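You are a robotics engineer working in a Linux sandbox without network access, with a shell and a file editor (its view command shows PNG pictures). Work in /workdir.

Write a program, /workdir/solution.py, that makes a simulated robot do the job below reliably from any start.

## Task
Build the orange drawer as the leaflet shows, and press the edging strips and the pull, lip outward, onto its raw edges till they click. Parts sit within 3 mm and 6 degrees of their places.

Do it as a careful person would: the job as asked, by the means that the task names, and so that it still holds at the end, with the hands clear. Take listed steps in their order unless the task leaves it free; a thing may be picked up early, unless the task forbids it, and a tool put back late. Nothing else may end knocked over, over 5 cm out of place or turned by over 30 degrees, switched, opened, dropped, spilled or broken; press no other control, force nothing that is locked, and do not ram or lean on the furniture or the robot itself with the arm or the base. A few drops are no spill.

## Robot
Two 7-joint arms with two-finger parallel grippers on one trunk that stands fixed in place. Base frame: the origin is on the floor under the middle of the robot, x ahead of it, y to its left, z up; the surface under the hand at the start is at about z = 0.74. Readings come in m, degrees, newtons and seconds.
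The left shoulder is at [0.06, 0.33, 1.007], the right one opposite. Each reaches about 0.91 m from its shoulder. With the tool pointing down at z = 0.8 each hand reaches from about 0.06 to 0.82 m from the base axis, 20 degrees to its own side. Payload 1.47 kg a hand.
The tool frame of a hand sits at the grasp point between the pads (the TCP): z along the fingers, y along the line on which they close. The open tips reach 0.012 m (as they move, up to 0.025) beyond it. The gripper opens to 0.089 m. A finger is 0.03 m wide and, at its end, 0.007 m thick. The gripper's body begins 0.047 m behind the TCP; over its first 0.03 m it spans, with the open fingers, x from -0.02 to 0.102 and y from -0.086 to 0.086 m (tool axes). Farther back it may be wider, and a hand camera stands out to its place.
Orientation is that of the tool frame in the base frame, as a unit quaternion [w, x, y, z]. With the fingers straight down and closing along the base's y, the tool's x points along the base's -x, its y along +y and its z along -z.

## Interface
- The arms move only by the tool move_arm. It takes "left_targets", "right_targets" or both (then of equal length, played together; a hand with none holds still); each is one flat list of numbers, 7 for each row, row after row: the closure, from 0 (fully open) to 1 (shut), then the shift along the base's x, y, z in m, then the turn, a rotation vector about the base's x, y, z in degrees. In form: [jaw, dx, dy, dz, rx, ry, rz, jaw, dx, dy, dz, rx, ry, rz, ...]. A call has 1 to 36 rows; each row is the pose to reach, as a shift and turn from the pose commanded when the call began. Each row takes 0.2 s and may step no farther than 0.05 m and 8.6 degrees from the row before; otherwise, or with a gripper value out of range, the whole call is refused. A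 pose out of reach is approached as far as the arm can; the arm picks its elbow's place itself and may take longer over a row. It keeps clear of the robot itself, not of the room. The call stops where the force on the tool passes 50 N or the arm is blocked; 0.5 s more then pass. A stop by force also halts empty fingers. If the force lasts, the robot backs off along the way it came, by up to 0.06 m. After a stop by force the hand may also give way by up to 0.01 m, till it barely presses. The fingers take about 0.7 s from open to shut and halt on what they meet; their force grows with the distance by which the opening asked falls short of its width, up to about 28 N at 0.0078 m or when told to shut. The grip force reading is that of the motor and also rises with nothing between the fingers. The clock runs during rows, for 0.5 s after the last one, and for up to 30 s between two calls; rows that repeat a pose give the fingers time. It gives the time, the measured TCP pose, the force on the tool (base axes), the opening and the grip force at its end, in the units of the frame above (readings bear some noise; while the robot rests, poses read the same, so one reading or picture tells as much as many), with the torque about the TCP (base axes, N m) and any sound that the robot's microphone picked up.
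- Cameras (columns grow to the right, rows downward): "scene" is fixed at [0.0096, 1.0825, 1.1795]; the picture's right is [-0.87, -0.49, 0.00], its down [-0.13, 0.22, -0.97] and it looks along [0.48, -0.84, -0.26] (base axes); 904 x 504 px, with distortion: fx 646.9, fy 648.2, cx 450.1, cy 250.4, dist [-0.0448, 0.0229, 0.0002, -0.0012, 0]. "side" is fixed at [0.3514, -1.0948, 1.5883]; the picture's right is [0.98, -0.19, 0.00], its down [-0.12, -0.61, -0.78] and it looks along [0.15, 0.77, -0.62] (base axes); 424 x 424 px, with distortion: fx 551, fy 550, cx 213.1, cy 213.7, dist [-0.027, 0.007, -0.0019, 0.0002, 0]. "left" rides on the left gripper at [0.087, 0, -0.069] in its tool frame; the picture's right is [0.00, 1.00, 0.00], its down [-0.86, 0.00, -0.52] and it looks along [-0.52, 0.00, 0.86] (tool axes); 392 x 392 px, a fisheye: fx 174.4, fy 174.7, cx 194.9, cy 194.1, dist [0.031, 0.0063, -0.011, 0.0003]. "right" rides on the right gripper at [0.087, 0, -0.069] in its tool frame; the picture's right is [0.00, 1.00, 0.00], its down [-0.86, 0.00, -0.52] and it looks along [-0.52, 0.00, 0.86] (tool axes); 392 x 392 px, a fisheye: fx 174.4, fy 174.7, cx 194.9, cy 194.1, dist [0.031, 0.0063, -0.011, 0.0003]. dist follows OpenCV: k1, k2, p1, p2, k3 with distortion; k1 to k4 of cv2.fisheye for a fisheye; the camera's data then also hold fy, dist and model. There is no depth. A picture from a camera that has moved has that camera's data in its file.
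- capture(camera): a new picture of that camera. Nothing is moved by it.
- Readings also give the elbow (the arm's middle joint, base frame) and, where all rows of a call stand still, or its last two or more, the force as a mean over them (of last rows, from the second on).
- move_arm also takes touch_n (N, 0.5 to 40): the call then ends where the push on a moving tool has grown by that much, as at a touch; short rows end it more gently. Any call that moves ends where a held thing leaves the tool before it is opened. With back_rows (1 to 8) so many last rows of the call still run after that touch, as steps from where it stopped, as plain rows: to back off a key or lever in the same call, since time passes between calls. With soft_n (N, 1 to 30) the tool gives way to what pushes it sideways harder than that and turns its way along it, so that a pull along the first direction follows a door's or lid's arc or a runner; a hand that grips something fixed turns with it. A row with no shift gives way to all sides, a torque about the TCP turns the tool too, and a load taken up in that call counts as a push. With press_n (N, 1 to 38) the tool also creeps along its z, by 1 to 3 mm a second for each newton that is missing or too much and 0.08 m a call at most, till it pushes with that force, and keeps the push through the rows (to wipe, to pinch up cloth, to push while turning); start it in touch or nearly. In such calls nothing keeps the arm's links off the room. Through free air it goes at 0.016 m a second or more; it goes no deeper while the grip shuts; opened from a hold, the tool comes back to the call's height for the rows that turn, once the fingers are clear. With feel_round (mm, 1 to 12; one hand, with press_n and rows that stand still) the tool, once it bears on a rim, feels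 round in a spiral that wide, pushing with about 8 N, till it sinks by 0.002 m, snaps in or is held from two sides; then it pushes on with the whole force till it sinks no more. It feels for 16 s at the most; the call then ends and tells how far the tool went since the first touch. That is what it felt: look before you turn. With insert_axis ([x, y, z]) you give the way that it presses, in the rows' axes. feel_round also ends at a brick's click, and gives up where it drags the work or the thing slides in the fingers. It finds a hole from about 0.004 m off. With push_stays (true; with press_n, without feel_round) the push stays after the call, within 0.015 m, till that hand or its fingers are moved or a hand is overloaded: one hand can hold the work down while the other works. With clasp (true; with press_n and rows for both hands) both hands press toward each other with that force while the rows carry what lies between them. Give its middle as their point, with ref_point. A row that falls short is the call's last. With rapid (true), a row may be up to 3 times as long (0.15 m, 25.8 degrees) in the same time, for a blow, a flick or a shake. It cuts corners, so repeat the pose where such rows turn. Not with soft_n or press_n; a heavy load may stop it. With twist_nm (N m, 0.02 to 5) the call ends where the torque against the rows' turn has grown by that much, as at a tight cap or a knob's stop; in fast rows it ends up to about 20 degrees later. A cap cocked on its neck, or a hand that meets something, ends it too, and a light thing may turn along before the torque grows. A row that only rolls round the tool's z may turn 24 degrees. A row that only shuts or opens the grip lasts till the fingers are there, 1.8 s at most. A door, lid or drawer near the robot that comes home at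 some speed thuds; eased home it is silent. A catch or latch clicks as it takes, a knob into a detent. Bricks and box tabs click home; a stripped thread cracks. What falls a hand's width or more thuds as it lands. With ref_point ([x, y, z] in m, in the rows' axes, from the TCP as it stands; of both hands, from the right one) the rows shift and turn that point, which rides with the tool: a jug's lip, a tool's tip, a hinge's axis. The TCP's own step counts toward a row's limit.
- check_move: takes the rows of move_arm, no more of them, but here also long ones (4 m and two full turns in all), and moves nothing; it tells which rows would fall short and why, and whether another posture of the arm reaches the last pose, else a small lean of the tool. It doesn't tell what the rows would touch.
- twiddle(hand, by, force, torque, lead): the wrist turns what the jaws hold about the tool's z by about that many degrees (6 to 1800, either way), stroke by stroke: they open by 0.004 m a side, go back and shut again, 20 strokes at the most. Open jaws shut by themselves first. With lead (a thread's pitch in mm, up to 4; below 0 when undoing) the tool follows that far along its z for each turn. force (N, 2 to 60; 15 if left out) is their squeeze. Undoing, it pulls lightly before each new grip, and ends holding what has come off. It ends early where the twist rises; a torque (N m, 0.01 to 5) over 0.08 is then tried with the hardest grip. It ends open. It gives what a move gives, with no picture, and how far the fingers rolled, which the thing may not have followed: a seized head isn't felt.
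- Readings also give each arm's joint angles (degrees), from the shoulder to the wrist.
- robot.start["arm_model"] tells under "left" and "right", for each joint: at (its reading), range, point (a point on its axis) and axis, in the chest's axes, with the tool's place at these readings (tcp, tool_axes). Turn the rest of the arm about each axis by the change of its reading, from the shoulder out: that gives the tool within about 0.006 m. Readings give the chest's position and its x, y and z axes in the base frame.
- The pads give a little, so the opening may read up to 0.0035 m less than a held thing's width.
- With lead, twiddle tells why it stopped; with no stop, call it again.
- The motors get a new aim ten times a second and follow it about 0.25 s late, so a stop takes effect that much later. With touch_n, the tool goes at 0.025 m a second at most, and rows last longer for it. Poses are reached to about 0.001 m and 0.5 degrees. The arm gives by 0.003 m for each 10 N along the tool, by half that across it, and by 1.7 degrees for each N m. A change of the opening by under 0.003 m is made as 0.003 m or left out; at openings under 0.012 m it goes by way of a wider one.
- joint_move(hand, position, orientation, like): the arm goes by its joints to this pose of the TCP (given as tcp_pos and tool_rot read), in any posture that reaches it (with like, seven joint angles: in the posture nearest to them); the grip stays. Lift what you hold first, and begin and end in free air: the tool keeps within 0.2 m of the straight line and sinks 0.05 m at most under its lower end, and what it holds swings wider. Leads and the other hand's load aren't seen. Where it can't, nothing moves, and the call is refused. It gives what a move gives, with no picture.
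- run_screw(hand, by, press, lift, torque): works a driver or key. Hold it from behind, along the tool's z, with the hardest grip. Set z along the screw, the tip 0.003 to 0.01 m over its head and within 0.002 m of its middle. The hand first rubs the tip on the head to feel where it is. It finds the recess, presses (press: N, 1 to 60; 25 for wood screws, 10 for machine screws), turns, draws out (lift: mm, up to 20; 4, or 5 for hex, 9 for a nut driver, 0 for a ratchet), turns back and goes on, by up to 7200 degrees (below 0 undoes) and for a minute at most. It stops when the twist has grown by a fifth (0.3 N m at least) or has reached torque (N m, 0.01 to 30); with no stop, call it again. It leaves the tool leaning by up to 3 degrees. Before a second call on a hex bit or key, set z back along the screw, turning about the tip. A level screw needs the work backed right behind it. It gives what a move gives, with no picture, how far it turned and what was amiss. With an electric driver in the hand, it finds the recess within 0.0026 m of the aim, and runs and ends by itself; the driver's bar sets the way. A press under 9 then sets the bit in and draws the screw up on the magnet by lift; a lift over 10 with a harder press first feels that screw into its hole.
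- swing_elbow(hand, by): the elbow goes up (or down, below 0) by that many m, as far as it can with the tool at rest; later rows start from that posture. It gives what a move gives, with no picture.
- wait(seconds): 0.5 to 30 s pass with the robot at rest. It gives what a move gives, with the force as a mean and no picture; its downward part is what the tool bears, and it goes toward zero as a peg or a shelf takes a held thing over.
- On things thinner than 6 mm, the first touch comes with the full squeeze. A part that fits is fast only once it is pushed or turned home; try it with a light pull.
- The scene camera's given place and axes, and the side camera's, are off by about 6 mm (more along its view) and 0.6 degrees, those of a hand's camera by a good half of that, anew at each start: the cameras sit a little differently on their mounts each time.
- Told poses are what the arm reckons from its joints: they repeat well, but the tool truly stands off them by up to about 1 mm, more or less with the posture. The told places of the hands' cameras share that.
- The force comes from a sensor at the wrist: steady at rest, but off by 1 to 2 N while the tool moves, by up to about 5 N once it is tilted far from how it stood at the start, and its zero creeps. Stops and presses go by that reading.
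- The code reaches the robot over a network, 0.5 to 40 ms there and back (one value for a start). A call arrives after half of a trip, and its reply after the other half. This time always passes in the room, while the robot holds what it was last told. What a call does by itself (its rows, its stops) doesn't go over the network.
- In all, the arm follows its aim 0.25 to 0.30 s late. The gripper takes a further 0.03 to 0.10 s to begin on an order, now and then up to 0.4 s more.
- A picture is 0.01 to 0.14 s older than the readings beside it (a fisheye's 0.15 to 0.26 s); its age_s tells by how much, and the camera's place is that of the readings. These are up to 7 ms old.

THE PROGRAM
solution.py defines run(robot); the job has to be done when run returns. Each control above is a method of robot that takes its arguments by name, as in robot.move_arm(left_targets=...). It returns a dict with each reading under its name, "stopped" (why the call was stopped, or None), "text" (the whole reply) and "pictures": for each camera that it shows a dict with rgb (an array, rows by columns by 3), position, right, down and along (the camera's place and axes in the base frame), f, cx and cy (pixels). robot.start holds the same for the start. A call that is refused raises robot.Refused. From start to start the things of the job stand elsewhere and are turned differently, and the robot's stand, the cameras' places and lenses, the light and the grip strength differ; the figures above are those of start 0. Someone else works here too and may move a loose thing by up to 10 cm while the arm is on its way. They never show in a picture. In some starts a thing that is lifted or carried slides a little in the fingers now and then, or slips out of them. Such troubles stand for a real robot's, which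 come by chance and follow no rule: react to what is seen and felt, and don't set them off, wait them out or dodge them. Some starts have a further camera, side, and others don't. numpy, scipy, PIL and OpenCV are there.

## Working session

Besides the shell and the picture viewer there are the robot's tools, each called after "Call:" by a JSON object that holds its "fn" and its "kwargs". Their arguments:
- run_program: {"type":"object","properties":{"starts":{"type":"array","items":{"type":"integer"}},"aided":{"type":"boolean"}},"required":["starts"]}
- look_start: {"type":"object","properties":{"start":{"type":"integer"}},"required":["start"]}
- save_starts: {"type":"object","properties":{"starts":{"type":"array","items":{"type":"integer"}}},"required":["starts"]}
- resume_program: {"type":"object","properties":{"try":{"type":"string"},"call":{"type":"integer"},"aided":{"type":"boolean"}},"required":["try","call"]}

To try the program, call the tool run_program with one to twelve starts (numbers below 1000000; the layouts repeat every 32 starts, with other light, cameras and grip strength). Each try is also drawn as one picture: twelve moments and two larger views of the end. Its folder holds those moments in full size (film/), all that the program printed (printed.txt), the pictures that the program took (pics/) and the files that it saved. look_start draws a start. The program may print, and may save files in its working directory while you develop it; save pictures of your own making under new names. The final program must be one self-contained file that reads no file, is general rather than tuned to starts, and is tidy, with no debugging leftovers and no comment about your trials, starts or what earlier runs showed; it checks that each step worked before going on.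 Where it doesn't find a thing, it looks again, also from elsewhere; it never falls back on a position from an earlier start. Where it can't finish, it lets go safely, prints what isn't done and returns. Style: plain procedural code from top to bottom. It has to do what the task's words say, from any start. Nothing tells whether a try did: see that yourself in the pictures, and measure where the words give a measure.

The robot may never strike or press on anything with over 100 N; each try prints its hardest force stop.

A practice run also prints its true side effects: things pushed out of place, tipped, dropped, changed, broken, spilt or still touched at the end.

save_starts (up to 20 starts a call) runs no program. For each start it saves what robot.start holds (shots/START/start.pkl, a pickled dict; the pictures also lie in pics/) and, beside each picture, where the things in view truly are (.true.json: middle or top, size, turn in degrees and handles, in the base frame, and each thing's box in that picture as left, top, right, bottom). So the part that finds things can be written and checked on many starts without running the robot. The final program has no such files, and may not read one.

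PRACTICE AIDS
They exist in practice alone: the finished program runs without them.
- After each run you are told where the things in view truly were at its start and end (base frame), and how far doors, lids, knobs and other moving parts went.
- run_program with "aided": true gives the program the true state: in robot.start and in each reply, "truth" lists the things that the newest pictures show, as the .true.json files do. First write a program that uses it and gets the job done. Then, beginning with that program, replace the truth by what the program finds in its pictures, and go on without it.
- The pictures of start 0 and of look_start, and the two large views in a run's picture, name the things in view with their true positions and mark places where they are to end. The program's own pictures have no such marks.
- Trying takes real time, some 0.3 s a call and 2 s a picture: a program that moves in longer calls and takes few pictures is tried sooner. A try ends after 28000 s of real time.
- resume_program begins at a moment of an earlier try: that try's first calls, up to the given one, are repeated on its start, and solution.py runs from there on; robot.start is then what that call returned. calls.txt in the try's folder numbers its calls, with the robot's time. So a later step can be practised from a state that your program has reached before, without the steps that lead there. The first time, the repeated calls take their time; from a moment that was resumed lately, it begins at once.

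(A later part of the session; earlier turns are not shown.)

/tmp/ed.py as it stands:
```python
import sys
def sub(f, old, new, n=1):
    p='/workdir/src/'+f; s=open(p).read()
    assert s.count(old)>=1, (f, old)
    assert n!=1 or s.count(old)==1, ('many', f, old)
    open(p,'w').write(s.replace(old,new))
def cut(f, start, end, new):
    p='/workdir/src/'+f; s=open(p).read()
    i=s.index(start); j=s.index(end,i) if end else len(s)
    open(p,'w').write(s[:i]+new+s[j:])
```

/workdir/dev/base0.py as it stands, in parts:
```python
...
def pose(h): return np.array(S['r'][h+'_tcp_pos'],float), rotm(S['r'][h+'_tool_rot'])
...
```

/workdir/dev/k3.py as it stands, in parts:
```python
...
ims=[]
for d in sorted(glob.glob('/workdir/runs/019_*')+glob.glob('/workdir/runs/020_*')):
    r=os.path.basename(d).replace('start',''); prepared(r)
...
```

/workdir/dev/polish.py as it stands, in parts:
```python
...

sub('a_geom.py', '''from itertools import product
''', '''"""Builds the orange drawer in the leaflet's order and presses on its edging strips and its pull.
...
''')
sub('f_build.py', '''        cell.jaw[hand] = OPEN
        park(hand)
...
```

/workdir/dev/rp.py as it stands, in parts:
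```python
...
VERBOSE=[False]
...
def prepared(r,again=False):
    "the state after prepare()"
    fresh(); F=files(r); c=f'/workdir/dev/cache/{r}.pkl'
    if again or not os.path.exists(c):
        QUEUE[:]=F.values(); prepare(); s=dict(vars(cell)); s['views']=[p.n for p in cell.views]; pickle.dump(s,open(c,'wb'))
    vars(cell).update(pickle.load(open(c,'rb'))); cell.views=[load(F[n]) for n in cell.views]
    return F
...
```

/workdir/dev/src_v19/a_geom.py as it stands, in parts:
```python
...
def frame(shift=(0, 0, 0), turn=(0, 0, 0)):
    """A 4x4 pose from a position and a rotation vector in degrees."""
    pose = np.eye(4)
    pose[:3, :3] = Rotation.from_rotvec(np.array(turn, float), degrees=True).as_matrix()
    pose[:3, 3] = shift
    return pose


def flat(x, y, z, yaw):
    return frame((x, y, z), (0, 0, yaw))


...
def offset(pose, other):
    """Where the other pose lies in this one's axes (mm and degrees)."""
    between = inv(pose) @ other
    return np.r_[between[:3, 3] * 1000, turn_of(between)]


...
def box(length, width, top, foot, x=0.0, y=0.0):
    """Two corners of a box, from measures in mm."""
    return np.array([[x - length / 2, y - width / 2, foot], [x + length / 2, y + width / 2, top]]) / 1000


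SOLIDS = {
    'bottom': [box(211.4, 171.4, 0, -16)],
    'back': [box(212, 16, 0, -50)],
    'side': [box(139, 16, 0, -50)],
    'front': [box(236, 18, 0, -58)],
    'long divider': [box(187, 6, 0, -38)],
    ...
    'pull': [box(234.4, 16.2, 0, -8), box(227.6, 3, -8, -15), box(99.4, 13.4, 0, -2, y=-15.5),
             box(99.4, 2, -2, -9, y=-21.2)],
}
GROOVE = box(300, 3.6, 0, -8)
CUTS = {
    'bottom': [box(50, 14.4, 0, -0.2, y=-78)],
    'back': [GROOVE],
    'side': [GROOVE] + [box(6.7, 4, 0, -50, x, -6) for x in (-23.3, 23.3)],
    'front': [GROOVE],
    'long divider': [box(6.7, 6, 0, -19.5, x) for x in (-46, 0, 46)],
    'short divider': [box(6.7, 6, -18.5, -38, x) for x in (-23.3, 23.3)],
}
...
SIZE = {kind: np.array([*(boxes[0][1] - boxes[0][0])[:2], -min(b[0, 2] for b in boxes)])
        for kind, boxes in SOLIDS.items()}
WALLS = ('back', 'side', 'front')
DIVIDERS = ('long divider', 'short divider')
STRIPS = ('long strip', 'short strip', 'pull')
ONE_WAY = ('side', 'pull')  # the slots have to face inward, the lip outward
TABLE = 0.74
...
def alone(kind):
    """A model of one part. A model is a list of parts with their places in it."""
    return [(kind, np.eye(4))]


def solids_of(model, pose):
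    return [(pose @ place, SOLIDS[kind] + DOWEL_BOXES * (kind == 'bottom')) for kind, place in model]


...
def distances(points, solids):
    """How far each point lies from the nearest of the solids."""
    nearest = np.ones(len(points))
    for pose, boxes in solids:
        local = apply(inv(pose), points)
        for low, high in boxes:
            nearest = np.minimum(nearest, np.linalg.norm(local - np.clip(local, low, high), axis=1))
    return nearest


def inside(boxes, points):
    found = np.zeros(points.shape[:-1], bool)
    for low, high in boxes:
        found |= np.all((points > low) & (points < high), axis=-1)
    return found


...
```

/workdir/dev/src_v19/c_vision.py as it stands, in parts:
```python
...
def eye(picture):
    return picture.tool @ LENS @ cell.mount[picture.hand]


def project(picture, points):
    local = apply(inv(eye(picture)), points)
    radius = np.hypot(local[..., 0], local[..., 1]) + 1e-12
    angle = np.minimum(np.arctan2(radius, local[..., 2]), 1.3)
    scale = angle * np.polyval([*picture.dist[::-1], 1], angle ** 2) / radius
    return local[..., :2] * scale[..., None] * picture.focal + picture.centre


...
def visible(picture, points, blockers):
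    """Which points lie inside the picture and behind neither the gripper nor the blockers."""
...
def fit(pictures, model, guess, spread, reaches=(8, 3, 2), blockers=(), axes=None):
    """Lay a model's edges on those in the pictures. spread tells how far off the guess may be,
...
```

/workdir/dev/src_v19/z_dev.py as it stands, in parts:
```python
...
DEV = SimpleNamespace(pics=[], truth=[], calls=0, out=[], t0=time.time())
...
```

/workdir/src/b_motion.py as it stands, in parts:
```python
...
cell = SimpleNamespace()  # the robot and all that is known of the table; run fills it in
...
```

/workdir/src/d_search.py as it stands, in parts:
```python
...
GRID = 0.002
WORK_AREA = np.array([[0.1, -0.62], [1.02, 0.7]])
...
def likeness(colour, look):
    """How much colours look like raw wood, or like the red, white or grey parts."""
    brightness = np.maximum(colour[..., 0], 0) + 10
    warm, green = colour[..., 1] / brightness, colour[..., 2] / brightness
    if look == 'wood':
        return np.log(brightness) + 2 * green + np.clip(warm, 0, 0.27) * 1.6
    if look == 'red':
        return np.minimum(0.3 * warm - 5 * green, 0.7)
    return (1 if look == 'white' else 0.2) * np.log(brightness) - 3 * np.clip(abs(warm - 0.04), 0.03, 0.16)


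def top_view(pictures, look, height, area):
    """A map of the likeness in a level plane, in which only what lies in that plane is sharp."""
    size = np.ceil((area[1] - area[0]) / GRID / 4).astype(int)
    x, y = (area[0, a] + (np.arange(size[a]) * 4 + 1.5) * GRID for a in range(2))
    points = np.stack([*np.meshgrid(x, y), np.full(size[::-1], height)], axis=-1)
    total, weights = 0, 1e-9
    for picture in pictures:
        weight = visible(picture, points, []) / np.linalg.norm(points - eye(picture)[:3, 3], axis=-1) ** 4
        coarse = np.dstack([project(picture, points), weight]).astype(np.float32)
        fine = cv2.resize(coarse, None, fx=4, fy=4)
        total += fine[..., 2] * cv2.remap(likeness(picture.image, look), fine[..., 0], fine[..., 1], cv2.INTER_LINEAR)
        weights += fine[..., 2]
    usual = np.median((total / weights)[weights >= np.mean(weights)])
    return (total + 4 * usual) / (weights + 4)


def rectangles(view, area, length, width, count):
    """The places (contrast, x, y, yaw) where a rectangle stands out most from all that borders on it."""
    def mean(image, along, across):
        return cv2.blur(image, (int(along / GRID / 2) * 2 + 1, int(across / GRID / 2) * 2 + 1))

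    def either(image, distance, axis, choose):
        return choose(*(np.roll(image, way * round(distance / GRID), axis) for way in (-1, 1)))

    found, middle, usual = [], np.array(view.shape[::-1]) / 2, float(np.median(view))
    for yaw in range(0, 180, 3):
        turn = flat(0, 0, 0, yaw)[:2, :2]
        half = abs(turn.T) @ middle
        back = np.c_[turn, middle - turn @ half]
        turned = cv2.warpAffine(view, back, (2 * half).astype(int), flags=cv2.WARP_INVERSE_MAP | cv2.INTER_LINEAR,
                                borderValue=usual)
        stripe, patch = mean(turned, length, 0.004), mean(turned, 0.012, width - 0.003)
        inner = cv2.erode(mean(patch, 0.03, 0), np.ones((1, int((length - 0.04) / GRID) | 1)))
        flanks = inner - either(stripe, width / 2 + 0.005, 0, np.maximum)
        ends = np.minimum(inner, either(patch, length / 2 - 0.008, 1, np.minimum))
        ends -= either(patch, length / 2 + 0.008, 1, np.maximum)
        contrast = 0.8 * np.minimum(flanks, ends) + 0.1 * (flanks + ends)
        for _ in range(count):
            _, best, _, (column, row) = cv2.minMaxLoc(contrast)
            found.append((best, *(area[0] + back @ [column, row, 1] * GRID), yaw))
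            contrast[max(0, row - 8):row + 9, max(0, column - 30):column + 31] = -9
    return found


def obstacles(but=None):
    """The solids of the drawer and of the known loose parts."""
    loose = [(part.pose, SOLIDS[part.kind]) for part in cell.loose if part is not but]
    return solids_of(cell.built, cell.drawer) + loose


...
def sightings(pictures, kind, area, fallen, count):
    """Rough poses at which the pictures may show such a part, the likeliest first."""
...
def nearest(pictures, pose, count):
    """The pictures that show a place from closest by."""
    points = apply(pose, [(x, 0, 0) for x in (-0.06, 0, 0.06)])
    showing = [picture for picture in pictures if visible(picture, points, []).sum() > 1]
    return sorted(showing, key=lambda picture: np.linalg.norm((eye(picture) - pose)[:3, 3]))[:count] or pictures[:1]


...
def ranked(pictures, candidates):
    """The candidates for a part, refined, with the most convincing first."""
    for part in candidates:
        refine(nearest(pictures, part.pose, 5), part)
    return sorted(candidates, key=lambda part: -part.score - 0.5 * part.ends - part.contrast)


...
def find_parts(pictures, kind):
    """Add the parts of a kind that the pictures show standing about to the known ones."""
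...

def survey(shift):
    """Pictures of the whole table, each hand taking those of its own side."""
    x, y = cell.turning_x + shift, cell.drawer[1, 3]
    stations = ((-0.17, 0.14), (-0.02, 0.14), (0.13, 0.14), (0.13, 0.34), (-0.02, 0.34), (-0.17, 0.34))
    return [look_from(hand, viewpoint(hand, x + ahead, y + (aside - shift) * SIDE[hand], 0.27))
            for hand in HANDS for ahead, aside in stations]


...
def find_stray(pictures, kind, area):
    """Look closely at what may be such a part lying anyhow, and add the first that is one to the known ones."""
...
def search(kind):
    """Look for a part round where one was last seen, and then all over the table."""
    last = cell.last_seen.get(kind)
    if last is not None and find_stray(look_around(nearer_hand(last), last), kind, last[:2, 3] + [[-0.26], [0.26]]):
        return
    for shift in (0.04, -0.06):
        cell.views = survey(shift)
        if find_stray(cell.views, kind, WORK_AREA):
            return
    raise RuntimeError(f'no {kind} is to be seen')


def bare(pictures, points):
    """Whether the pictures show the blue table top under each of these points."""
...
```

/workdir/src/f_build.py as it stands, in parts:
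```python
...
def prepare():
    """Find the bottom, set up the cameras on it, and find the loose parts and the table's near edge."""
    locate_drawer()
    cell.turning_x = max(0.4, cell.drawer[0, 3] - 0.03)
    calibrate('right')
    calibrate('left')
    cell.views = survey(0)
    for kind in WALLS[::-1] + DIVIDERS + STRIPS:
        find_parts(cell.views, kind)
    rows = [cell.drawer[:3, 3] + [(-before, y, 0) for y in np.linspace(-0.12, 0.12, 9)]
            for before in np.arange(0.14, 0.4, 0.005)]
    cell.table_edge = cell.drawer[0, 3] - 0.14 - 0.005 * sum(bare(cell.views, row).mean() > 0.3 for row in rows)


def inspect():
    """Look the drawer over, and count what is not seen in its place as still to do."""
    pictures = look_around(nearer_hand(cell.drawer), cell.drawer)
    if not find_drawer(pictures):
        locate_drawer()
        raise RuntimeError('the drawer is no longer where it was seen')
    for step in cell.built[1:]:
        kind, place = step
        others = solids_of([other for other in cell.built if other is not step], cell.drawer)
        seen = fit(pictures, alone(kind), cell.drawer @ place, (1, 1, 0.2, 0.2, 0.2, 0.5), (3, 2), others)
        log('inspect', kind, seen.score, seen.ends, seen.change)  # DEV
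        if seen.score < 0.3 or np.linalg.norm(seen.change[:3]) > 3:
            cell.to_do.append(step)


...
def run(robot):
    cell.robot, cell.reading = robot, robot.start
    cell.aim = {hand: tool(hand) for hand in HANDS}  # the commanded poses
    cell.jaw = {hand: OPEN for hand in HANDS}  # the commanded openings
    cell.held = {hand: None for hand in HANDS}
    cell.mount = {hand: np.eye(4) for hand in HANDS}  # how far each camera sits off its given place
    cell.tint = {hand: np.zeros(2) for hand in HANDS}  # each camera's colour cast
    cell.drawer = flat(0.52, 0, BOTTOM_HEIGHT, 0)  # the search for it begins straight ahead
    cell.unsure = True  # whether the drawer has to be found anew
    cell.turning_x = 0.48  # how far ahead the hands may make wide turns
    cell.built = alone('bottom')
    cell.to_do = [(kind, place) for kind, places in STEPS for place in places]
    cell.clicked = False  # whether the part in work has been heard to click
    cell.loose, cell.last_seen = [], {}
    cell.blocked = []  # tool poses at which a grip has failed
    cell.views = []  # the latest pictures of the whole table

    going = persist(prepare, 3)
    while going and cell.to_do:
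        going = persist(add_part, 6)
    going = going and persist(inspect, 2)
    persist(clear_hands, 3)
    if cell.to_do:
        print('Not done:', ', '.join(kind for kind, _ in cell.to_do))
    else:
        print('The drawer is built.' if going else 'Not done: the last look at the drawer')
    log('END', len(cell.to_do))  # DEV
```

View /workdir/v/a.png

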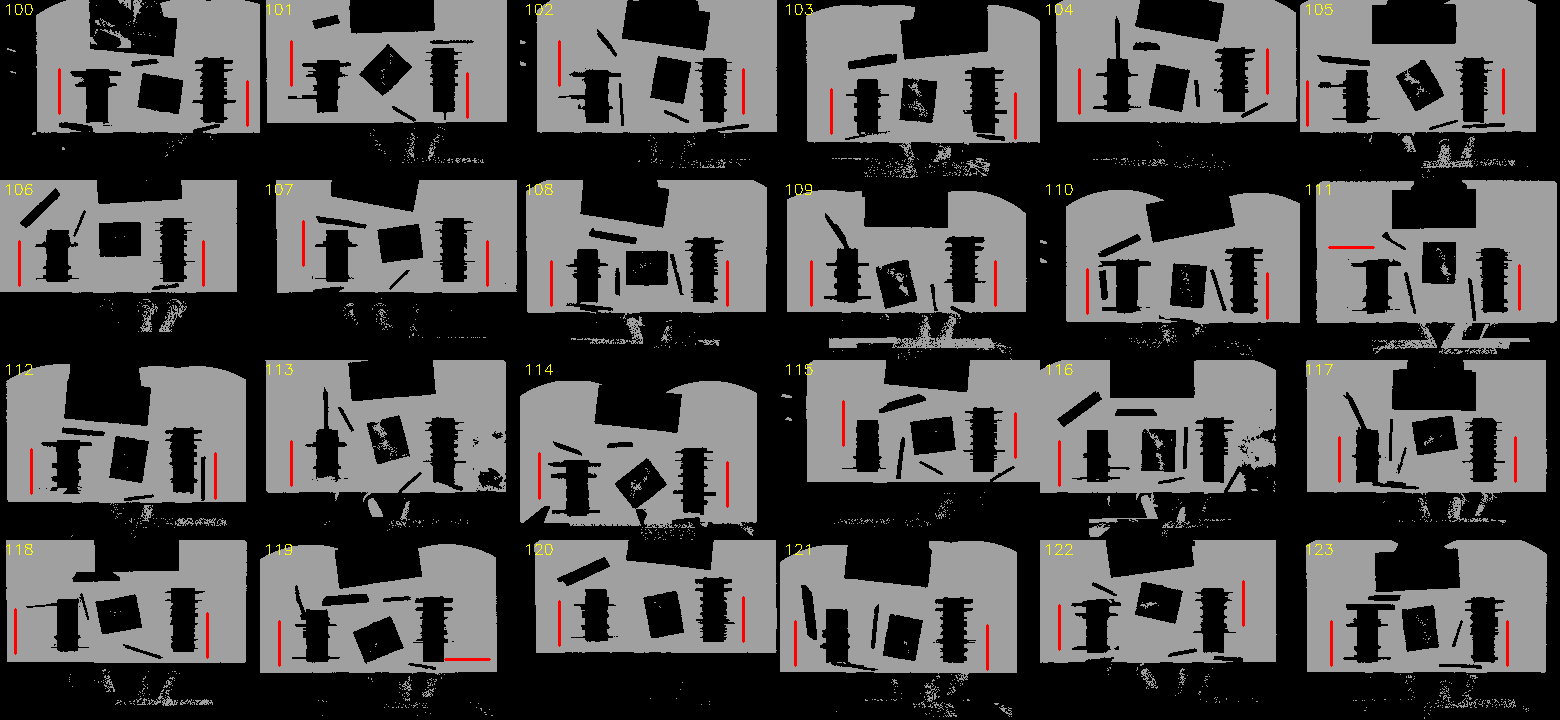

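```bash
cd /workdir/dev && python3 - <<'EOF'
from ed import sub, cut
sub('a_geom.py', '''             box(99.4, 2, -2, -9, y=-21.2)],
}''', '''             box(99.4, 2, -2, -9, y=-21.2)],
    'wall rack': [box(260, 104, -14, -20), box(260, 14, 0, -14, y=-45), box(260, 14, 0, -14, y=45)],
    'divider rack': [box(317, 104, -14, -20), box(317, 14, 0, -14, y=-45), box(317, 14, 0, -14, y=45)],
}''')
sub('a_geom.py', '''for x in (-23.3, 23.3)],
}''', '''for x in (-23.3, 23.3)],
    'wall rack': [box(gap, 104, 0, -14, x) for x, gap in ((-107.5, 4), (-58.5, 17), (-3.5, 17), (51.5, 17), (106.5, 19))],
    'divider rack': [box(4 if slot < 3 else 7, 104, 0, -14, 39 * slot - 136.5) for slot in range(8)],
}''')
sub('a_geom.py', '''ONE_WAY = (''', '''RACKS = ('wall rack', 'divider rack')
ONE_WAY = (''')
sub('d_search.py', '''    if look == 'red':''', '''    if look == 'rack':
        return np.clip(warm, 0.05, 0.25)
    if look == 'red':''')
sub('d_search.py', '''like raw wood, or like''', '''like raw wood or a rack, or like''')
sub('d_search.py', '''def survey(shift):''', '''def find_rack(pictures, kind):
    """Add a rack to the known things, if the pictures show it."""
    length, width, height = SIZE[kind]
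    places = rectangles(top_view(pictures, 'rack', TABLE + height / 2, WORK_AREA), WORK_AREA, length, width, 2)
    fits = [fit(nearest(pictures, guess, 4), alone(kind), guess, (4, 3, 0.5, 0.1, 0.1, 1), (12, 4, 2), obstacles())
            for _, x, y, yaw in sorted(places)[-8:] for guess in (flat(x, y, TABLE + height, yaw + turn) for turn in (0, 180))]
    best = max(fits, key=lambda seen: seen.score)
    log('rack', kind, offset(np.eye(4), best.pose), np.sort([seen.score for seen in fits])[::-1])  # DEV
    if best.score > 0.42:
        cell.racks.append((best.pose, SOLIDS[kind]))


def survey(shift):''')
EOF
cat > k4.py <<'EOF'
exec(open('rp.py').read())
for d in sorted(glob.glob('/workdir/runs/019_*')+glob.glob('/workdir/runs/020_*')):
    r=os.path.basename(d).replace('start',''); prepared(r); out=[]; t=time.time()
    def log(*a): out.append('%s %.2f'%(np.round(a[2][[0,1,2,5]],1),a[3][0]))
    for k in RACKS: find_rack(cell.views,k)
    print(r,*out,'%.1fs'%(time.time()-t))
EOF
python3 k4.py
```

```text
019_100 [523.9 215.5 759.4   0.3] 0.73 [ 550.2 -365.   761.1 -179.9] 0.73 2.5s
019_101 [1005.6  -37.9  759.8  -88.6] 0.36 [ 602.  -215.9  760.4    0.2] 0.79 2.5s
019_102 [ 526.7  307.7  760.2 -165.1] 0.30 [ 552.5 -265.9  760.5  180. ] 0.72 2.4s
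019_103 [473.8 264.8 759.7   0.3] 0.75 [ 501.3 -315.2  759.6 -179.9] 0.69 2.5s
019_104 [ 629.5 -258.3  759.6   15.2] 0.26 [ 601.7 -264.9  759.8   -0. ] 0.79 2.4s
019_105 [735.2 478.  759.1  84.3] 0.21 [ 552.2 -165.6  760.6 -180. ] 0.66 2.5s
019_106 [870.7 518.3 759.1 -46.2] 0.14 [ 652.  -164.4  760.8 -180. ] 0.76 2.4s
019_107 [ 673.1 -265.2  759.9  153.9] 0.25 [ 651.1 -265.5  760.7 -179.9] 0.77 2.4s
019_108 [524.  364.2 759.4   0.4] 0.72 [ 551.9 -215.   760.2   -0.1] 0.78 2.4s
019_109 [ 593.  -223.9  759.6  161.2] 0.32 [ 551.4 -214.3  759.3    0.2] 0.73 2.4s
019_110 [491.6 266.3 759.6  -0.4] 0.54 [ 500.8 -314.7  760.4  180. ] 0.76 2.4s
019_111 [473.8 313.3 758.7 171.9] 0.37 [ 500.6 -265.7  760.2   -0.2] 0.66 2.4s
020_112 [490.9 363.8 759.2   0.1] 0.56 [ 501.7 -213.7  760.2    0.1] 0.79 2.3s
020_113 [ 569.5 -209.7  759.7 -163.3] 0.25 [ 550.7 -215.5  759.8 -179.9] 0.75 2.3s
020_114 [372.7 415.1 760.2   0. ] 0.81 [ 401.6 -166.   759.9    0.1] 0.80 2.4s
020_115 [821.1  90.3 761.2 105.4] 0.26 [ 602.8 -315.5  761.1 -179.9] 0.74 2.5s
020_116 [766.8 514.2 758.3 -53.5] 0.18 [ 551.4 -165.6  760.3    0. ] 0.78 2.4s
020_117 [524.  363.9 759.4   0.1] 0.78 [ 552.4 -214.   760.1  179.9] 0.76 2.3s
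020_118 [ 586.1  364.1  758.9 -179.8] 0.43 [ 601.3 -213.9  761.3  179.9] 0.74 2.4s
020_119 [715.7 277.  757.8  96.1] 0.23 [ 552.  -165.4  760.9    0.1] 0.77 2.3s
020_120 [855.9 374.6 759.4 -75.9] 0.11 [ 650.9 -265.   761.3  180. ] 0.70 2.2s
020_121 [523.6 416.1 759.6   0.1] 0.76 [ 550.4 -165.6  760.3   -0.1] 0.75 2.2s
020_122 [ 576.2  422.4  759.9 -167.2] 0.31 [ 601.5 -164.6  759.4 -180. ] 0.73 2.1s
020_123 [542.4 364.2 760.1   0.3] 0.55 [ 552.7 -214.4  760.3   -0.2] 0.69 2.2s
```

```bash
cd /workdir/dev && python3 - <<'EOF'
from ed import sub, cut
sub('a_geom.py', "box(4 if slot < 3 else 7, 104", "box(6, 104")
sub('d_search.py', '''    if look == 'rack':
        return np.clip(warm, 0.05, 0.25)''', '''    if look == 'table':
        return np.float32(warm < -0.028)''')
sub('d_search.py', '''like raw wood or a rack, or like''', '''like raw wood, the blue table top, or''')
sub('d_search.py', "usual = np.median((total / weights)[weights >= np.mean(weights)])", "usual = np.percentile((total / weights)[weights >= np.mean(weights)], 15)")
cut('d_search.py', 'def find_rack(', 'def survey(', '''def find_table(pictures):
    """Map where the table top is bare, and find its outline."""
    cell.bare = top_view(pictures, 'table', TABLE, WORK_AREA) > 0.3
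    _, regions = cv2.connectedComponents(cv2.morphologyEx(np.uint8(cell.bare), cv2.MORPH_OPEN, np.ones((9, 9))))
    top = regions == np.bincount(regions[regions > 0], minlength=1).argmax()
    spans = [np.flatnonzero(top.sum(axis) * GRID > least) for axis, least in ((0, 0.25), (1, 0.15))]
    cell.table = WORK_AREA[0] + GRID * np.transpose([span[[0, -1]] for span in spans])


def find_rack(pictures, kind):
    """Add a rack to the known things, if the pictures show it."""
    length, width, height = SIZE[kind]
    places = sorted(rectangles(np.float32(~cell.bare), WORK_AREA, length, width, 2))[-4:]
    guesses = [flat(x, y, TABLE + height, yaw + turn) @ frame((along, 0, 0))
               for _, x, y, yaw in places for turn in (0, 180) for along in (-0.016, 0, 0.016)]
    fits = [fit(nearest(pictures, guess, 4), alone(kind), guess, (4, 3, 0.5, 0.1, 0.1, 1), (12, 4, 2), obstacles())
            for guess in guesses]
    best = max(fits, key=lambda seen: seen.score)
    log('rack', kind, offset(np.eye(4), best.pose), np.sort([seen.score for seen in fits])[::-1][:6])  # DEV
    if best.score > 0.5:
        cell.racks.append((best.pose, SOLIDS[kind]))


''')
EOF
sed -i 's/    for k in RACKS/    find_table(cell.views); out.append(cell.table.ravel()*1000); out.append(round(cell.table_edge*1000))\n    for k in RACKS/; s/np.round(a\[2\]\[\[0,1,2,5\]\],1)/np.round(a[2][[0,1,5]]).astype(int)/' k4.py; python3 k4.py
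```

```text
019_100 [ 340. -620. 1006.  518.] 334 [524 215   0] 0.73 [ 550 -365 -180] 0.71 2.6s
019_101 [ 390. -532. 1018.  670.] 388 [572 365   0] 0.73 [ 602 -216 -180] 0.77 2.6s
019_102 [ 340. -580. 1018.  618.] 336 [522 315   0] 0.80 [ 552 -265    0] 0.70 2.6s
019_103 [ 290. -620.  982.  570.] 264 [474 265   0] 0.75 [ 501 -315    0] 0.68 2.8s
019_104 [ 392. -578. 1018.  620.] 383 [575 316   0] 0.74 [ 602 -265    0] 0.78 2.8s
019_105 [ 340. -478. 1018.  698.] 302 [522 416   0] 0.73 [ 552 -166    0] 0.64 2.8s
019_106 [ 440. -480. 1018.  698.] 435 [623 414   0] 0.63 [ 652 -164    0] 0.76 2.8s
019_107 [ 440. -582. 1018.  620.] 438 [623 316   0] 0.71 [ 651 -265    0] 0.75 2.9s
019_108 [ 340. -530. 1018.  670.] 280 [524 364   0] 0.73 [ 552 -215    0] 0.76 2.9s
019_109 [ 340. -528.  950.  668.] 288 [522 364   0] 0.64 [ 551 -214    0] 0.72 2.9s
019_110 [ 290. -620.  942.  570.] 275 [474 266   0] 0.78 [ 500 -315    0] 0.74 2.8s
019_111 [ 162. -582.  998.  620.] 197 [473 316   0] 0.77 [ 500 -266  180] 0.66 2.7s
020_112 [ 290. -528.  974.  668.] 275 [474 364   0] 0.79 [ 502 -214    0] 0.78 2.6s
020_113 [ 340. -528. 1018.  672.] 284 [524 366   0] 0.72 [ 551 -216    0] 0.74 2.6s
020_114 [ 182. -482.  894.  698.] 153 [373 415   0] 0.81 [ 401 -166    0] 0.80 2.7s
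020_115 [ 390. -620. 1018.  568.] 387 [573 263   0] 0.77 [ 603 -315    0] 0.74 2.8s
020_116 [ 340. -476. 1018.  698.] 279 [523 414   0] 0.79 [ 551 -166 -180] 0.77 2.9s
020_117 [ 340. -528. 1018.  668.] 294 [524 364   0] 0.78 [ 552 -214  180] 0.75 2.9s
020_118 [ 390. -528. 1018.  670.] 389 [576 364   0] 0.69 [ 601 -214  180] 0.73 2.7s
020_119 [ 340. -480.  982.  698.] 337 [522 416   0] 0.75 [ 552 -165 -180] 0.77 2.8s
020_120 [ 440. -578. 1018.  626.] 435 [623 319   0] 0.66 [ 650 -265    0] 0.70 2.7s
020_121 [ 340. -480.  998.  698.] 338 [524 416   0] 0.76 [ 550 -166  180] 0.75 2.8s
020_122 [ 390. -478. 1018.  698.] 368 [573 417   0] 0.78 [ 601 -165    0] 0.73 2.9s
020_123 [ 342. -530. 1018.  668.] 338 [ 516 -220  -10] 0.30 [ 553 -214    0] 0.68 2.8s
```

```bash
cd /workdir/dev && python3 - <<'EOF'
from ed import sub, cut
cut('d_search.py', 'def find_table(', 'def survey(', '''def find_table(pictures):
    """Map where the table top is bare, and find the part of it that lies short of the leaflet."""
    cell.bare = top_view(pictures, 'table', TABLE, WORK_AREA) > 0.3
    nearer = cell.bare[:, :int((cell.drawer[0, 3] - 0.1 - WORK_AREA[0, 0]) / GRID)]
    edge = np.flatnonzero(np.r_[True, nearer.mean(0) < 0.25])[-1]
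    across = np.flatnonzero(cell.bare[:, edge:].mean(1) > 0.3)
    cell.table = WORK_AREA[0] + GRID * np.array([[edge, across[0]], [0, across[-1]]])
    cell.table[1, 0] = cell.turning_x + 0.24


def find_rack(pictures, kind):
    """Add a rack to the known things, if the pictures show it."""
    length, width, height = SIZE[kind]
    places = [flat(x, y, TABLE + height, yaw)
              for _, x, y, yaw in sorted(rectangles(np.float32(~cell.bare), WORK_AREA, length, width, 3), reverse=True)]
    places = [place for place in places if distances([place[:3, 3]], cell.racks)[0] > 0.05][:4]
    fits = [fit(nearest(pictures, place, 4), alone(kind), place @ flat(along, 0, 0, turn), (4, 3, 0.5, 0.1, 0.1, 1),
                (12, 4, 2), obstacles()) for place, turn, along in product(places, (0, 180), (-0.016, 0, 0.016))]
    best = max(fits, key=lambda seen: seen.score)
    log('rack', kind, offset(np.eye(4), best.pose), np.sort([seen.score for seen in fits])[::-1][:6])  # DEV
    if best.score > 0.5:
        cell.racks.append((best.pose, SOLIDS[kind]))


''')
sub('a_geom.py', "RACKS = ('wall rack', 'divider rack')", "RACKS = ('divider rack', 'wall rack')")
sub('d_search.py', '''of the drawer and of the known loose parts."""''', '''of the drawer, the racks and the known loose parts."""''')
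sub('d_search.py', "cell.drawer) + loose", "cell.drawer) + cell.racks + loose")
cut('f_build.py', '''    cell.views = survey(0)''', 'def inspect', '''    pictures = survey(0)
    find_table(pictures)
    for kind in WALLS[::-1] + DIVIDERS + STRIPS:
        find_parts(pictures, kind)
    for kind in RACKS:
        find_rack(pictures, kind)
    cell.views = pictures  # DEV


''')
sub('f_build.py', "cell.table_edge", "cell.table[0, 0]")
sub('f_build.py', '''    cell.loose, cell.last_seen = [], {}''', '''    cell.racks, cell.loose, cell.last_seen = [], [], {}''')
sub('f_build.py', '''    cell.views = []  # the latest pictures of the whole table
''', '')
sub('d_search.py', '''        cell.views = survey(shift)
        if find_stray(cell.views, kind, WORK_AREA):''', '''        if find_stray(survey(shift), kind, WORK_AREA):''')
EOF
python3 k4.py | cut -c5-; cat > k5.py <<'EOF'
exec(open('rp.py').read())
VERBOSE[0]=True
for r in ('019_100','019_107','020_122'):
    prepared(r); print(r,[(p.kind,(p.pose[:2,3]*1000).round()) for p in cell.loose[:3]]); cell.loose=cell.loose[:2]
    C=sightings(cell.views,'side',WORK_AREA,False,8)
    for c in ranked(cell.views,C): print('  %.0f/%.0f/%.0f'%(c.contrast*100,c.score*100,c.ends*100),(c.pose[:3,3]*1000).round(),end='')
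    print()
EOF
python3 k5.py
```

```text
100 [ 340.   -620.    745.95  518.  ] 334 [ 550 -365 -180] 0.71 [524 215   0] 0.73 2.8s
101 [ 390.   -532.    862.18  670.  ] 388 [ 602 -216 -180] 0.77 [572 365   0] 0.73 2.7s
102 [ 340.   -580.    812.94  618.  ] 336 [ 552 -265    0] 0.70 [522 315   0] 0.80 2.6s
103 [ 290.   -620.    710.34  568.  ] 264 [ 501 -315    0] 0.68 [474 265   0] 0.75 2.8s
104 [ 392.  -580.   771.3  620. ] 383 [ 602 -265    0] 0.78 [575 316   0] 0.74 2.7s
105 [ 340.   -478.    779.97  698.  ] 302 [ 552 -166    0] 0.64 [522 416   0] 0.73 2.7s
106 [ 440.   -480.    916.91  698.  ] 435 [ 652 -164    0] 0.76 [623 414   0] 0.63 2.7s
107 [ 440.   -582.    890.64  620.  ] 438 [ 651 -265    0] 0.75 [623 316   0] 0.71 2.7s
108 [ 340.   -530.    770.03  670.  ] 280 [ 552 -215    0] 0.76 [524 364   0] 0.73 2.8s
109 [ 340.   -528.    692.73  668.  ] 288 [ 551 -214    0] 0.72 [522 364   0] 0.64 2.9s
110 [ 290.   -620.    688.16  570.  ] 275 [ 500 -315    0] 0.74 [474 266   0] 0.78 3.0s
111 [ 288.   -582.    798.96  620.  ] 197 [ 500 -266  180] 0.66 [473 316   0] 0.77 3.2s
112 [ 290.   -528.    714.47  668.  ] 275 [ 502 -214    0] 0.78 [474 364   0] 0.79 3.4s
113 [ 340.   -528.    817.18  672.  ] 284 [ 551 -216    0] 0.74 [524 366   0] 0.72 3.1s
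114 [ 170. -482.  640.  698.] 153 [ 401 -166    0] 0.80 [373 415   0] 0.81 3.2s
115 [ 392.   -620.    831.88  568.  ] 387 [ 603 -315    0] 0.74 [573 263   0] 0.77 3.1s
116 [ 340.   -476.    761.66  698.  ] 279 [ 551 -166 -180] 0.77 [523 414   0] 0.79 3.5s
117 [ 340.   -528.    832.59  668.  ] 294 [ 552 -214  180] 0.75 [524 364   0] 0.78 3.5s
118 [ 390.   -530.    837.88  670.  ] 389 [ 601 -214  180] 0.73 [576 364   0] 0.69 3.4s
119 [ 340.   -480.    715.43  698.  ] 337 [ 552 -165 -180] 0.77 [522 416   0] 0.75 3.5s
120 [ 440.   -578.    831.34  626.  ] 435 [ 650 -265    0] 0.70 [623 319   0] 0.66 3.4s
121 [ 340.   -480.    720.13  698.  ] 338 [ 550 -166  180] 0.75 [524 416   0] 0.76 3.4s
122 [ 390.   -478.    896.96  698.  ] 368 [ 601 -165    0] 0.73 [573 417   0] 0.78 3.3s
123 [ 340.   -530.    765.36  668.  ] 338 [ 553 -214    0] 0.68 [578 356 165] 0.24 3.3s
019_100 [('front', array([632., 217.])), ('side', array([683., -22.])), ('back', array([576., 216.]))]
  16/78/69 [375. 309. 788.]  25/43/49 [ 536. -365.  786.]  18/45/44 [ 565. -365.  784.]  23/41/33 [ 610. -364.  789.]  21/39/35 [919. -74. 787.]  12/49/30 [ 642. -339.  798.]  13/38/25 [576. 196. 796.]  13/37/19 [ 683. -376.  792.]
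019_107 [('front', array([786., 290.])), ('side', array([505.,   7.])), ('back', array([674., 316.]))]
  29/88/74 [457. 350. 791.]  34/47/46 [ 627. -265.  785.]  15/71/28 [674. 284. 796.]  16/54/50 [672. 353. 799.]  29/44/41 [ 664. -265.  793.]  30/41/41 [ 702. -265.  793.]  20/14/86 [ 313. -185.  798.]  17/8/37 [ 339. -188.  794.]
020_122 [('front', array([680., 416.])), ('side', array([752., 380.])), ('back', array([625., 416.]))]
  17/57/38 [623. 454. 800.]  23/43/43 [ 664. -165.  791.]  30/40/24 [ 584. -165.  791.]  16/38/38 [ 698. -187.  789.]  18/40/28 [ 621. -165.  790.]  16/36/34 [ 734. -141.  786.]  19/35/20 [ 618. -577.  791.]  16/1/1 [337.  75. 795.]Traceback (most recent call last):
  File "<stdin>", line 40, in <module>
  File "/workdir/dev/ed.py", line 5, in sub
    assert n!=1 or s.count(old)==1, ('many', f, old)
           ^^^^^^^^^^^^^^^^^^^^^^^
AssertionError: ('many', 'f_build.py', 'cell.table_edge')
```

```bash
cd /workdir/dev && python3 - <<'EOF'
from ed import sub, cut
sub('f_build.py', "cell.table_edge", "cell.table[0, 0]", 2)
sub('f_build.py', '''    cell.loose, cell.last_seen = [], {}''', '''    cell.racks, cell.loose, cell.last_seen = [], [], {}''')
sub('f_build.py', '''    cell.views = []  # the latest pictures of the whole table
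''', '')
sub('d_search.py', '''        cell.views = survey(shift)
        if find_stray(cell.views, kind, WORK_AREA):''', '''        if find_stray(survey(shift), kind, WORK_AREA):''')
cut('d_search.py', '''    places = [flat(x, y, TABLE + height, yaw)''', '    fits = [fit(nearest(pictures, place, 4)', '''    warm = np.float32(top_view(pictures, 'rack', TABLE + height / 2, WORK_AREA) > 0.15) * ~cell.bare
    solid = cv2.morphologyEx(warm, cv2.MORPH_CLOSE, np.ones((15, 15)))
    places = [flat(x, y, TABLE + height, yaw) for _, x, y, yaw in sorted(rectangles(solid, WORK_AREA, length, width, 3))]
    places = [place for place in places if distances([place[:3, 3]], cell.racks)[0] > 0.05][-6:]
''')
sub('d_search.py', '''    if look == 'table':
        return np.float32(warm < -0.028)''', '''    if look in ('table', 'rack'):
        return np.float32(warm < -0.028 if look == 'table' else warm > 0.25)''')
EOF
sed -i 's/out.append(cell.table.ravel()\*1000); out.append(round(cell.table_edge\*1000))//' k4.py; python3 k4.py | cut -c5- | paste - -
```

```text
100 [ 550 -365    0] 0.72 [524 215   0] 0.73 4.6s	101 [ 606 -225   -7] 0.34 [572 365   0] 0.74 4.3s
102 [ 552 -266    0] 0.72 [522 314   0] 0.80 4.1s	103 [ 501 -315    0] 0.67 [474 265   0] 0.75 3.9s
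104 [ 602 -265  180] 0.78 [575 316   0] 0.73 4.2s	105 [ 520 -160    9] 0.26 [577 416   0] 0.60 4.1s
106 [ 652 -164    0] 0.76 [891 513 -46] 0.23 4.7s	107 [668 316   0] 0.50 [ 649 -264  170] 0.31 4.5s
108 [ 552 -215    0] 0.76 [524 364   0] 0.73 4.9s	109 [ 551 -214 -180] 0.71 [523 364   0] 0.63 4.8s
110 [ 500 -315    0] 0.74 [474 266   0] 0.78 4.7s	111 [ 500 -266    0] 0.66 [473 316   0] 0.76 4.5s
112 [ 502 -214 -180] 0.78 [ 763 -579 -180] 0.28 3.8s	113 [ 551 -216 -180] 0.74 [524 366   0] 0.72 4.4s
114 [ 401 -166    0] 0.80 [373 415   0] 0.81 4.6s	115 [ 603 -316 -180] 0.74 [573 263   0] 0.77 4.9s
116 [ 551 -166    0] 0.77 [786 511 127] 0.23 4.9s	117 [ 553 -214    0] 0.75 [524 364   0] 0.77 4.5s
118 [ 601 -214  180] 0.73 [578 366 170] 0.27 4.5s	119 [ 552 -165 -180] 0.77 [514 422  11] 0.26 4.8s
120 [ 650 -265  180] 0.70 [865 391 -65] 0.23 4.3s	121 [ 551 -170    3] 0.42 [524 416   0] 0.76 4.4s
122 [ 601 -165 -180] 0.74 [573 417   0] 0.78 4.3s	123 [ 553 -214  180] 0.68 [524 364   0] 0.68 4.3s
```

```bash
cd /workdir/dev && python3 - <<'EOF'
from ed import sub, cut
cut('d_search.py', '''    warm = np.float32(top_view(pictures, 'rack''', '    best = max(fits, key=lambda seen: seen.score)\n    log(\'rack', '''    found = sorted(rectangles(np.float32(~cell.bare), WORK_AREA, length, width, 3))
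    places = [flat(x, y, TABLE + height, yaw) for _, x, y, yaw in found
              if distances([(x, y, TABLE)], cell.racks)[0] > 0.05 and inside([cell.table], np.array([x, y]))][-10:]
    fits = [fit(nearest(pictures, place, 4), alone(kind), place @ flat(along, 0, 0, turn), (4, 3, 0.5, 0.1, 0.1, 1),
                (12, 4, 2), obstacles()) for place, turn, along in product(places, (0, 180), (-0.018, 0, 0.018))]
''')
sub('d_search.py', '''    if look in ('table', 'rack'):
        return np.float32(warm < -0.028 if look == 'table' else warm > 0.25)''', '''    if look == 'table':
        return np.float32(warm < -0.028)''')
EOF
python3 k4.py | cut -c5- | paste - -
```

```text
100 [ 550 -365 -180] 0.71 [524 215   0] 0.73 5.8s	101 [ 602 -216 -180] 0.77 [572 365   0] 0.73 5.3s
102 [ 552 -265    0] 0.70 [522 315   0] 0.80 5.7s	103 [ 501 -315 -180] 0.67 [474 265   0] 0.75 6.1s
104 [ 602 -265    0] 0.78 [575 316   0] 0.73 5.8s	105 [ 552 -166    0] 0.64 [522 416   0] 0.73 7.2s
106 [ 651 -164  180] 0.75 [623 414   0] 0.63 7.9s	107 [ 651 -265    0] 0.75 [623 316   0] 0.71 7.6s
108 [ 552 -215    0] 0.76 [524 364   0] 0.73 8.1s	109 [ 551 -214    0] 0.72 [522 364   0] 0.64 7.8s
110 [ 500 -315    0] 0.74 [474 266   0] 0.78 7.7s	111 [ 500 -266  180] 0.66 [473 316   0] 0.77 8.4s
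112 [ 502 -214    0] 0.78 [474 364   0] 0.79 7.6s	113 [ 551 -216 -180] 0.73 [524 366   0] 0.72 7.9s
114 [ 401 -166    0] 0.80 [373 415   0] 0.81 8.3s	115 [ 603 -315    0] 0.74 [573 263   0] 0.77 8.3s
116 [ 551 -166 -180] 0.77 [523 414   0] 0.79 8.0s	117 [ 552 -214  180] 0.75 [524 364   0] 0.78 7.7s
118 [ 601 -214    0] 0.73 [576 364   0] 0.69 8.1s	119 [ 552 -165 -180] 0.77 [522 416   0] 0.75 7.3s
120 [ 650 -265    0] 0.70 [623 319   0] 0.66 7.3s	121 [ 550 -166  180] 0.75 [524 416   0] 0.76 8.1s
122 [ 601 -165    0] 0.73 [573 417   0] 0.78 7.5s	123 [ 553 -214  180] 0.68 [ 579  372 -166] 0.28 7.0s
```

```bash
cd /workdir/dev && python3 - <<'EOF'
from ed import sub, cut
cut('d_search.py', 'def top_view(', 'def rectangles(', '''def plane(area, height):
    """Points in a level plane, one for each four by four cells of the area's map."""
    size = np.ceil((area[1] - area[0]) / GRID / 4).astype(int)
    x, y = (area[0, a] + (np.arange(size[a]) * 4 + 1.5) * GRID for a in range(2))
    return np.stack([*np.meshgrid(x, y), np.full(size[::-1], height)], axis=-1)


def laid_flat(picture, image, points):
    """A picture's image mapped onto a plane, and the weight of each cell: more for near ones, none for hidden ones."""
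    weight = visible(picture, points, []) / np.linalg.norm(points - eye(picture)[:3, 3], axis=-1) ** 4
    fine = cv2.resize(np.float32(np.dstack([project(picture, points), weight])), None, fx=4, fy=4)
    return cv2.remap(image, fine[..., 0], fine[..., 1], cv2.INTER_LINEAR), fine[..., 2]


def top_view(pictures, look, height, area):
    """A map of the likeness in a level plane, in which only what lies in that plane is sharp."""
    total, weights = 0, 1e-9
    for picture in pictures:
        view, weight = laid_flat(picture, likeness(picture.image, look), plane(area, height))
        total, weights = total + weight * view, weights + weight
    usual = np.percentile((total / weights)[weights >= np.mean(weights)], 15)
    return (total + 4 * usual) / (weights + 4)


''')
cut('d_search.py', '''    found = sorted(rectangles(np.float32(~cell.bare)''', '    fits = [fit(nearest(pictures, place, 4)', '''    points = plane(WORK_AREA, TABLE)
    unclaimed = inside([cell.table], points[..., :2])
    unclaimed &= distances(points, solids_of(cell.built, cell.drawer) + cell.racks) > 0.01
    covered = cv2.resize(np.float32(unclaimed), None, fx=4, fy=4) * ~cell.bare
    found = sorted(rectangles(covered, WORK_AREA, length, width, 2))
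    places = [flat(x, y, TABLE + height, yaw) for _, x, y, yaw in found[-8:]]
''')
sub('a_geom.py', '''    nearest = np.ones(len(points))''', '''    nearest = np.ones(np.shape(points)[:-1])''')
sub('a_geom.py', '''np.clip(local, low, high), axis=1))''', '''np.clip(local, low, high), axis=-1))''')
EOF
python3 k4.py | cut -c5- | paste - -
```

```text
100 [ 550 -365 -180] 0.71 [524 215   0] 0.73 6.0s	101 [ 602 -216 -180] 0.77 [572 365   0] 0.73 6.5s
102 [ 552 -265    0] 0.70 [522 315   0] 0.80 6.3s	103 [ 501 -315 -180] 0.67 [474 265   0] 0.75 6.5s
104 [ 602 -265    0] 0.78 [575 316   0] 0.73 6.2s	105 [ 552 -166    0] 0.64 [522 416   0] 0.73 6.6s
106 [ 651 -164  180] 0.75 [623 414   0] 0.63 5.8s	107 [ 651 -265    0] 0.75 [623 316   0] 0.71 6.0s
108 [ 552 -215    0] 0.76 [524 364   0] 0.73 5.8s	109 [ 551 -214    0] 0.72 [522 364   0] 0.64 5.8s
110 [ 500 -315    0] 0.74 [474 266   0] 0.78 5.5s	111 [ 500 -266  180] 0.66 [473 316   0] 0.77 5.6s
112 [ 502 -214    0] 0.78 [474 364   0] 0.79 5.6s	113 [ 551 -216 -180] 0.73 [524 366   0] 0.72 5.0s
114 [ 401 -166    0] 0.80 [373 415   0] 0.81 5.3s	115 [ 603 -315    0] 0.74 [573 263   0] 0.77 5.6s
116 [ 551 -166 -180] 0.77 [523 414   0] 0.79 5.7s	117 [ 552 -214  180] 0.75 [524 364   0] 0.78 5.5s
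118 [ 601 -214    0] 0.73 [576 364   0] 0.69 5.4s	119 [ 552 -165 -180] 0.77 [522 416   0] 0.75 5.6s
120 [ 650 -265    0] 0.70 [623 319   0] 0.66 5.6s	121 [ 550 -166  180] 0.75 [524 416   0] 0.76 6.1s
122 [ 601 -165    0] 0.73 [573 417   0] 0.78 6.2s	123 [ 553 -214  180] 0.68 [585 355 -12] 0.27 6.1s
```

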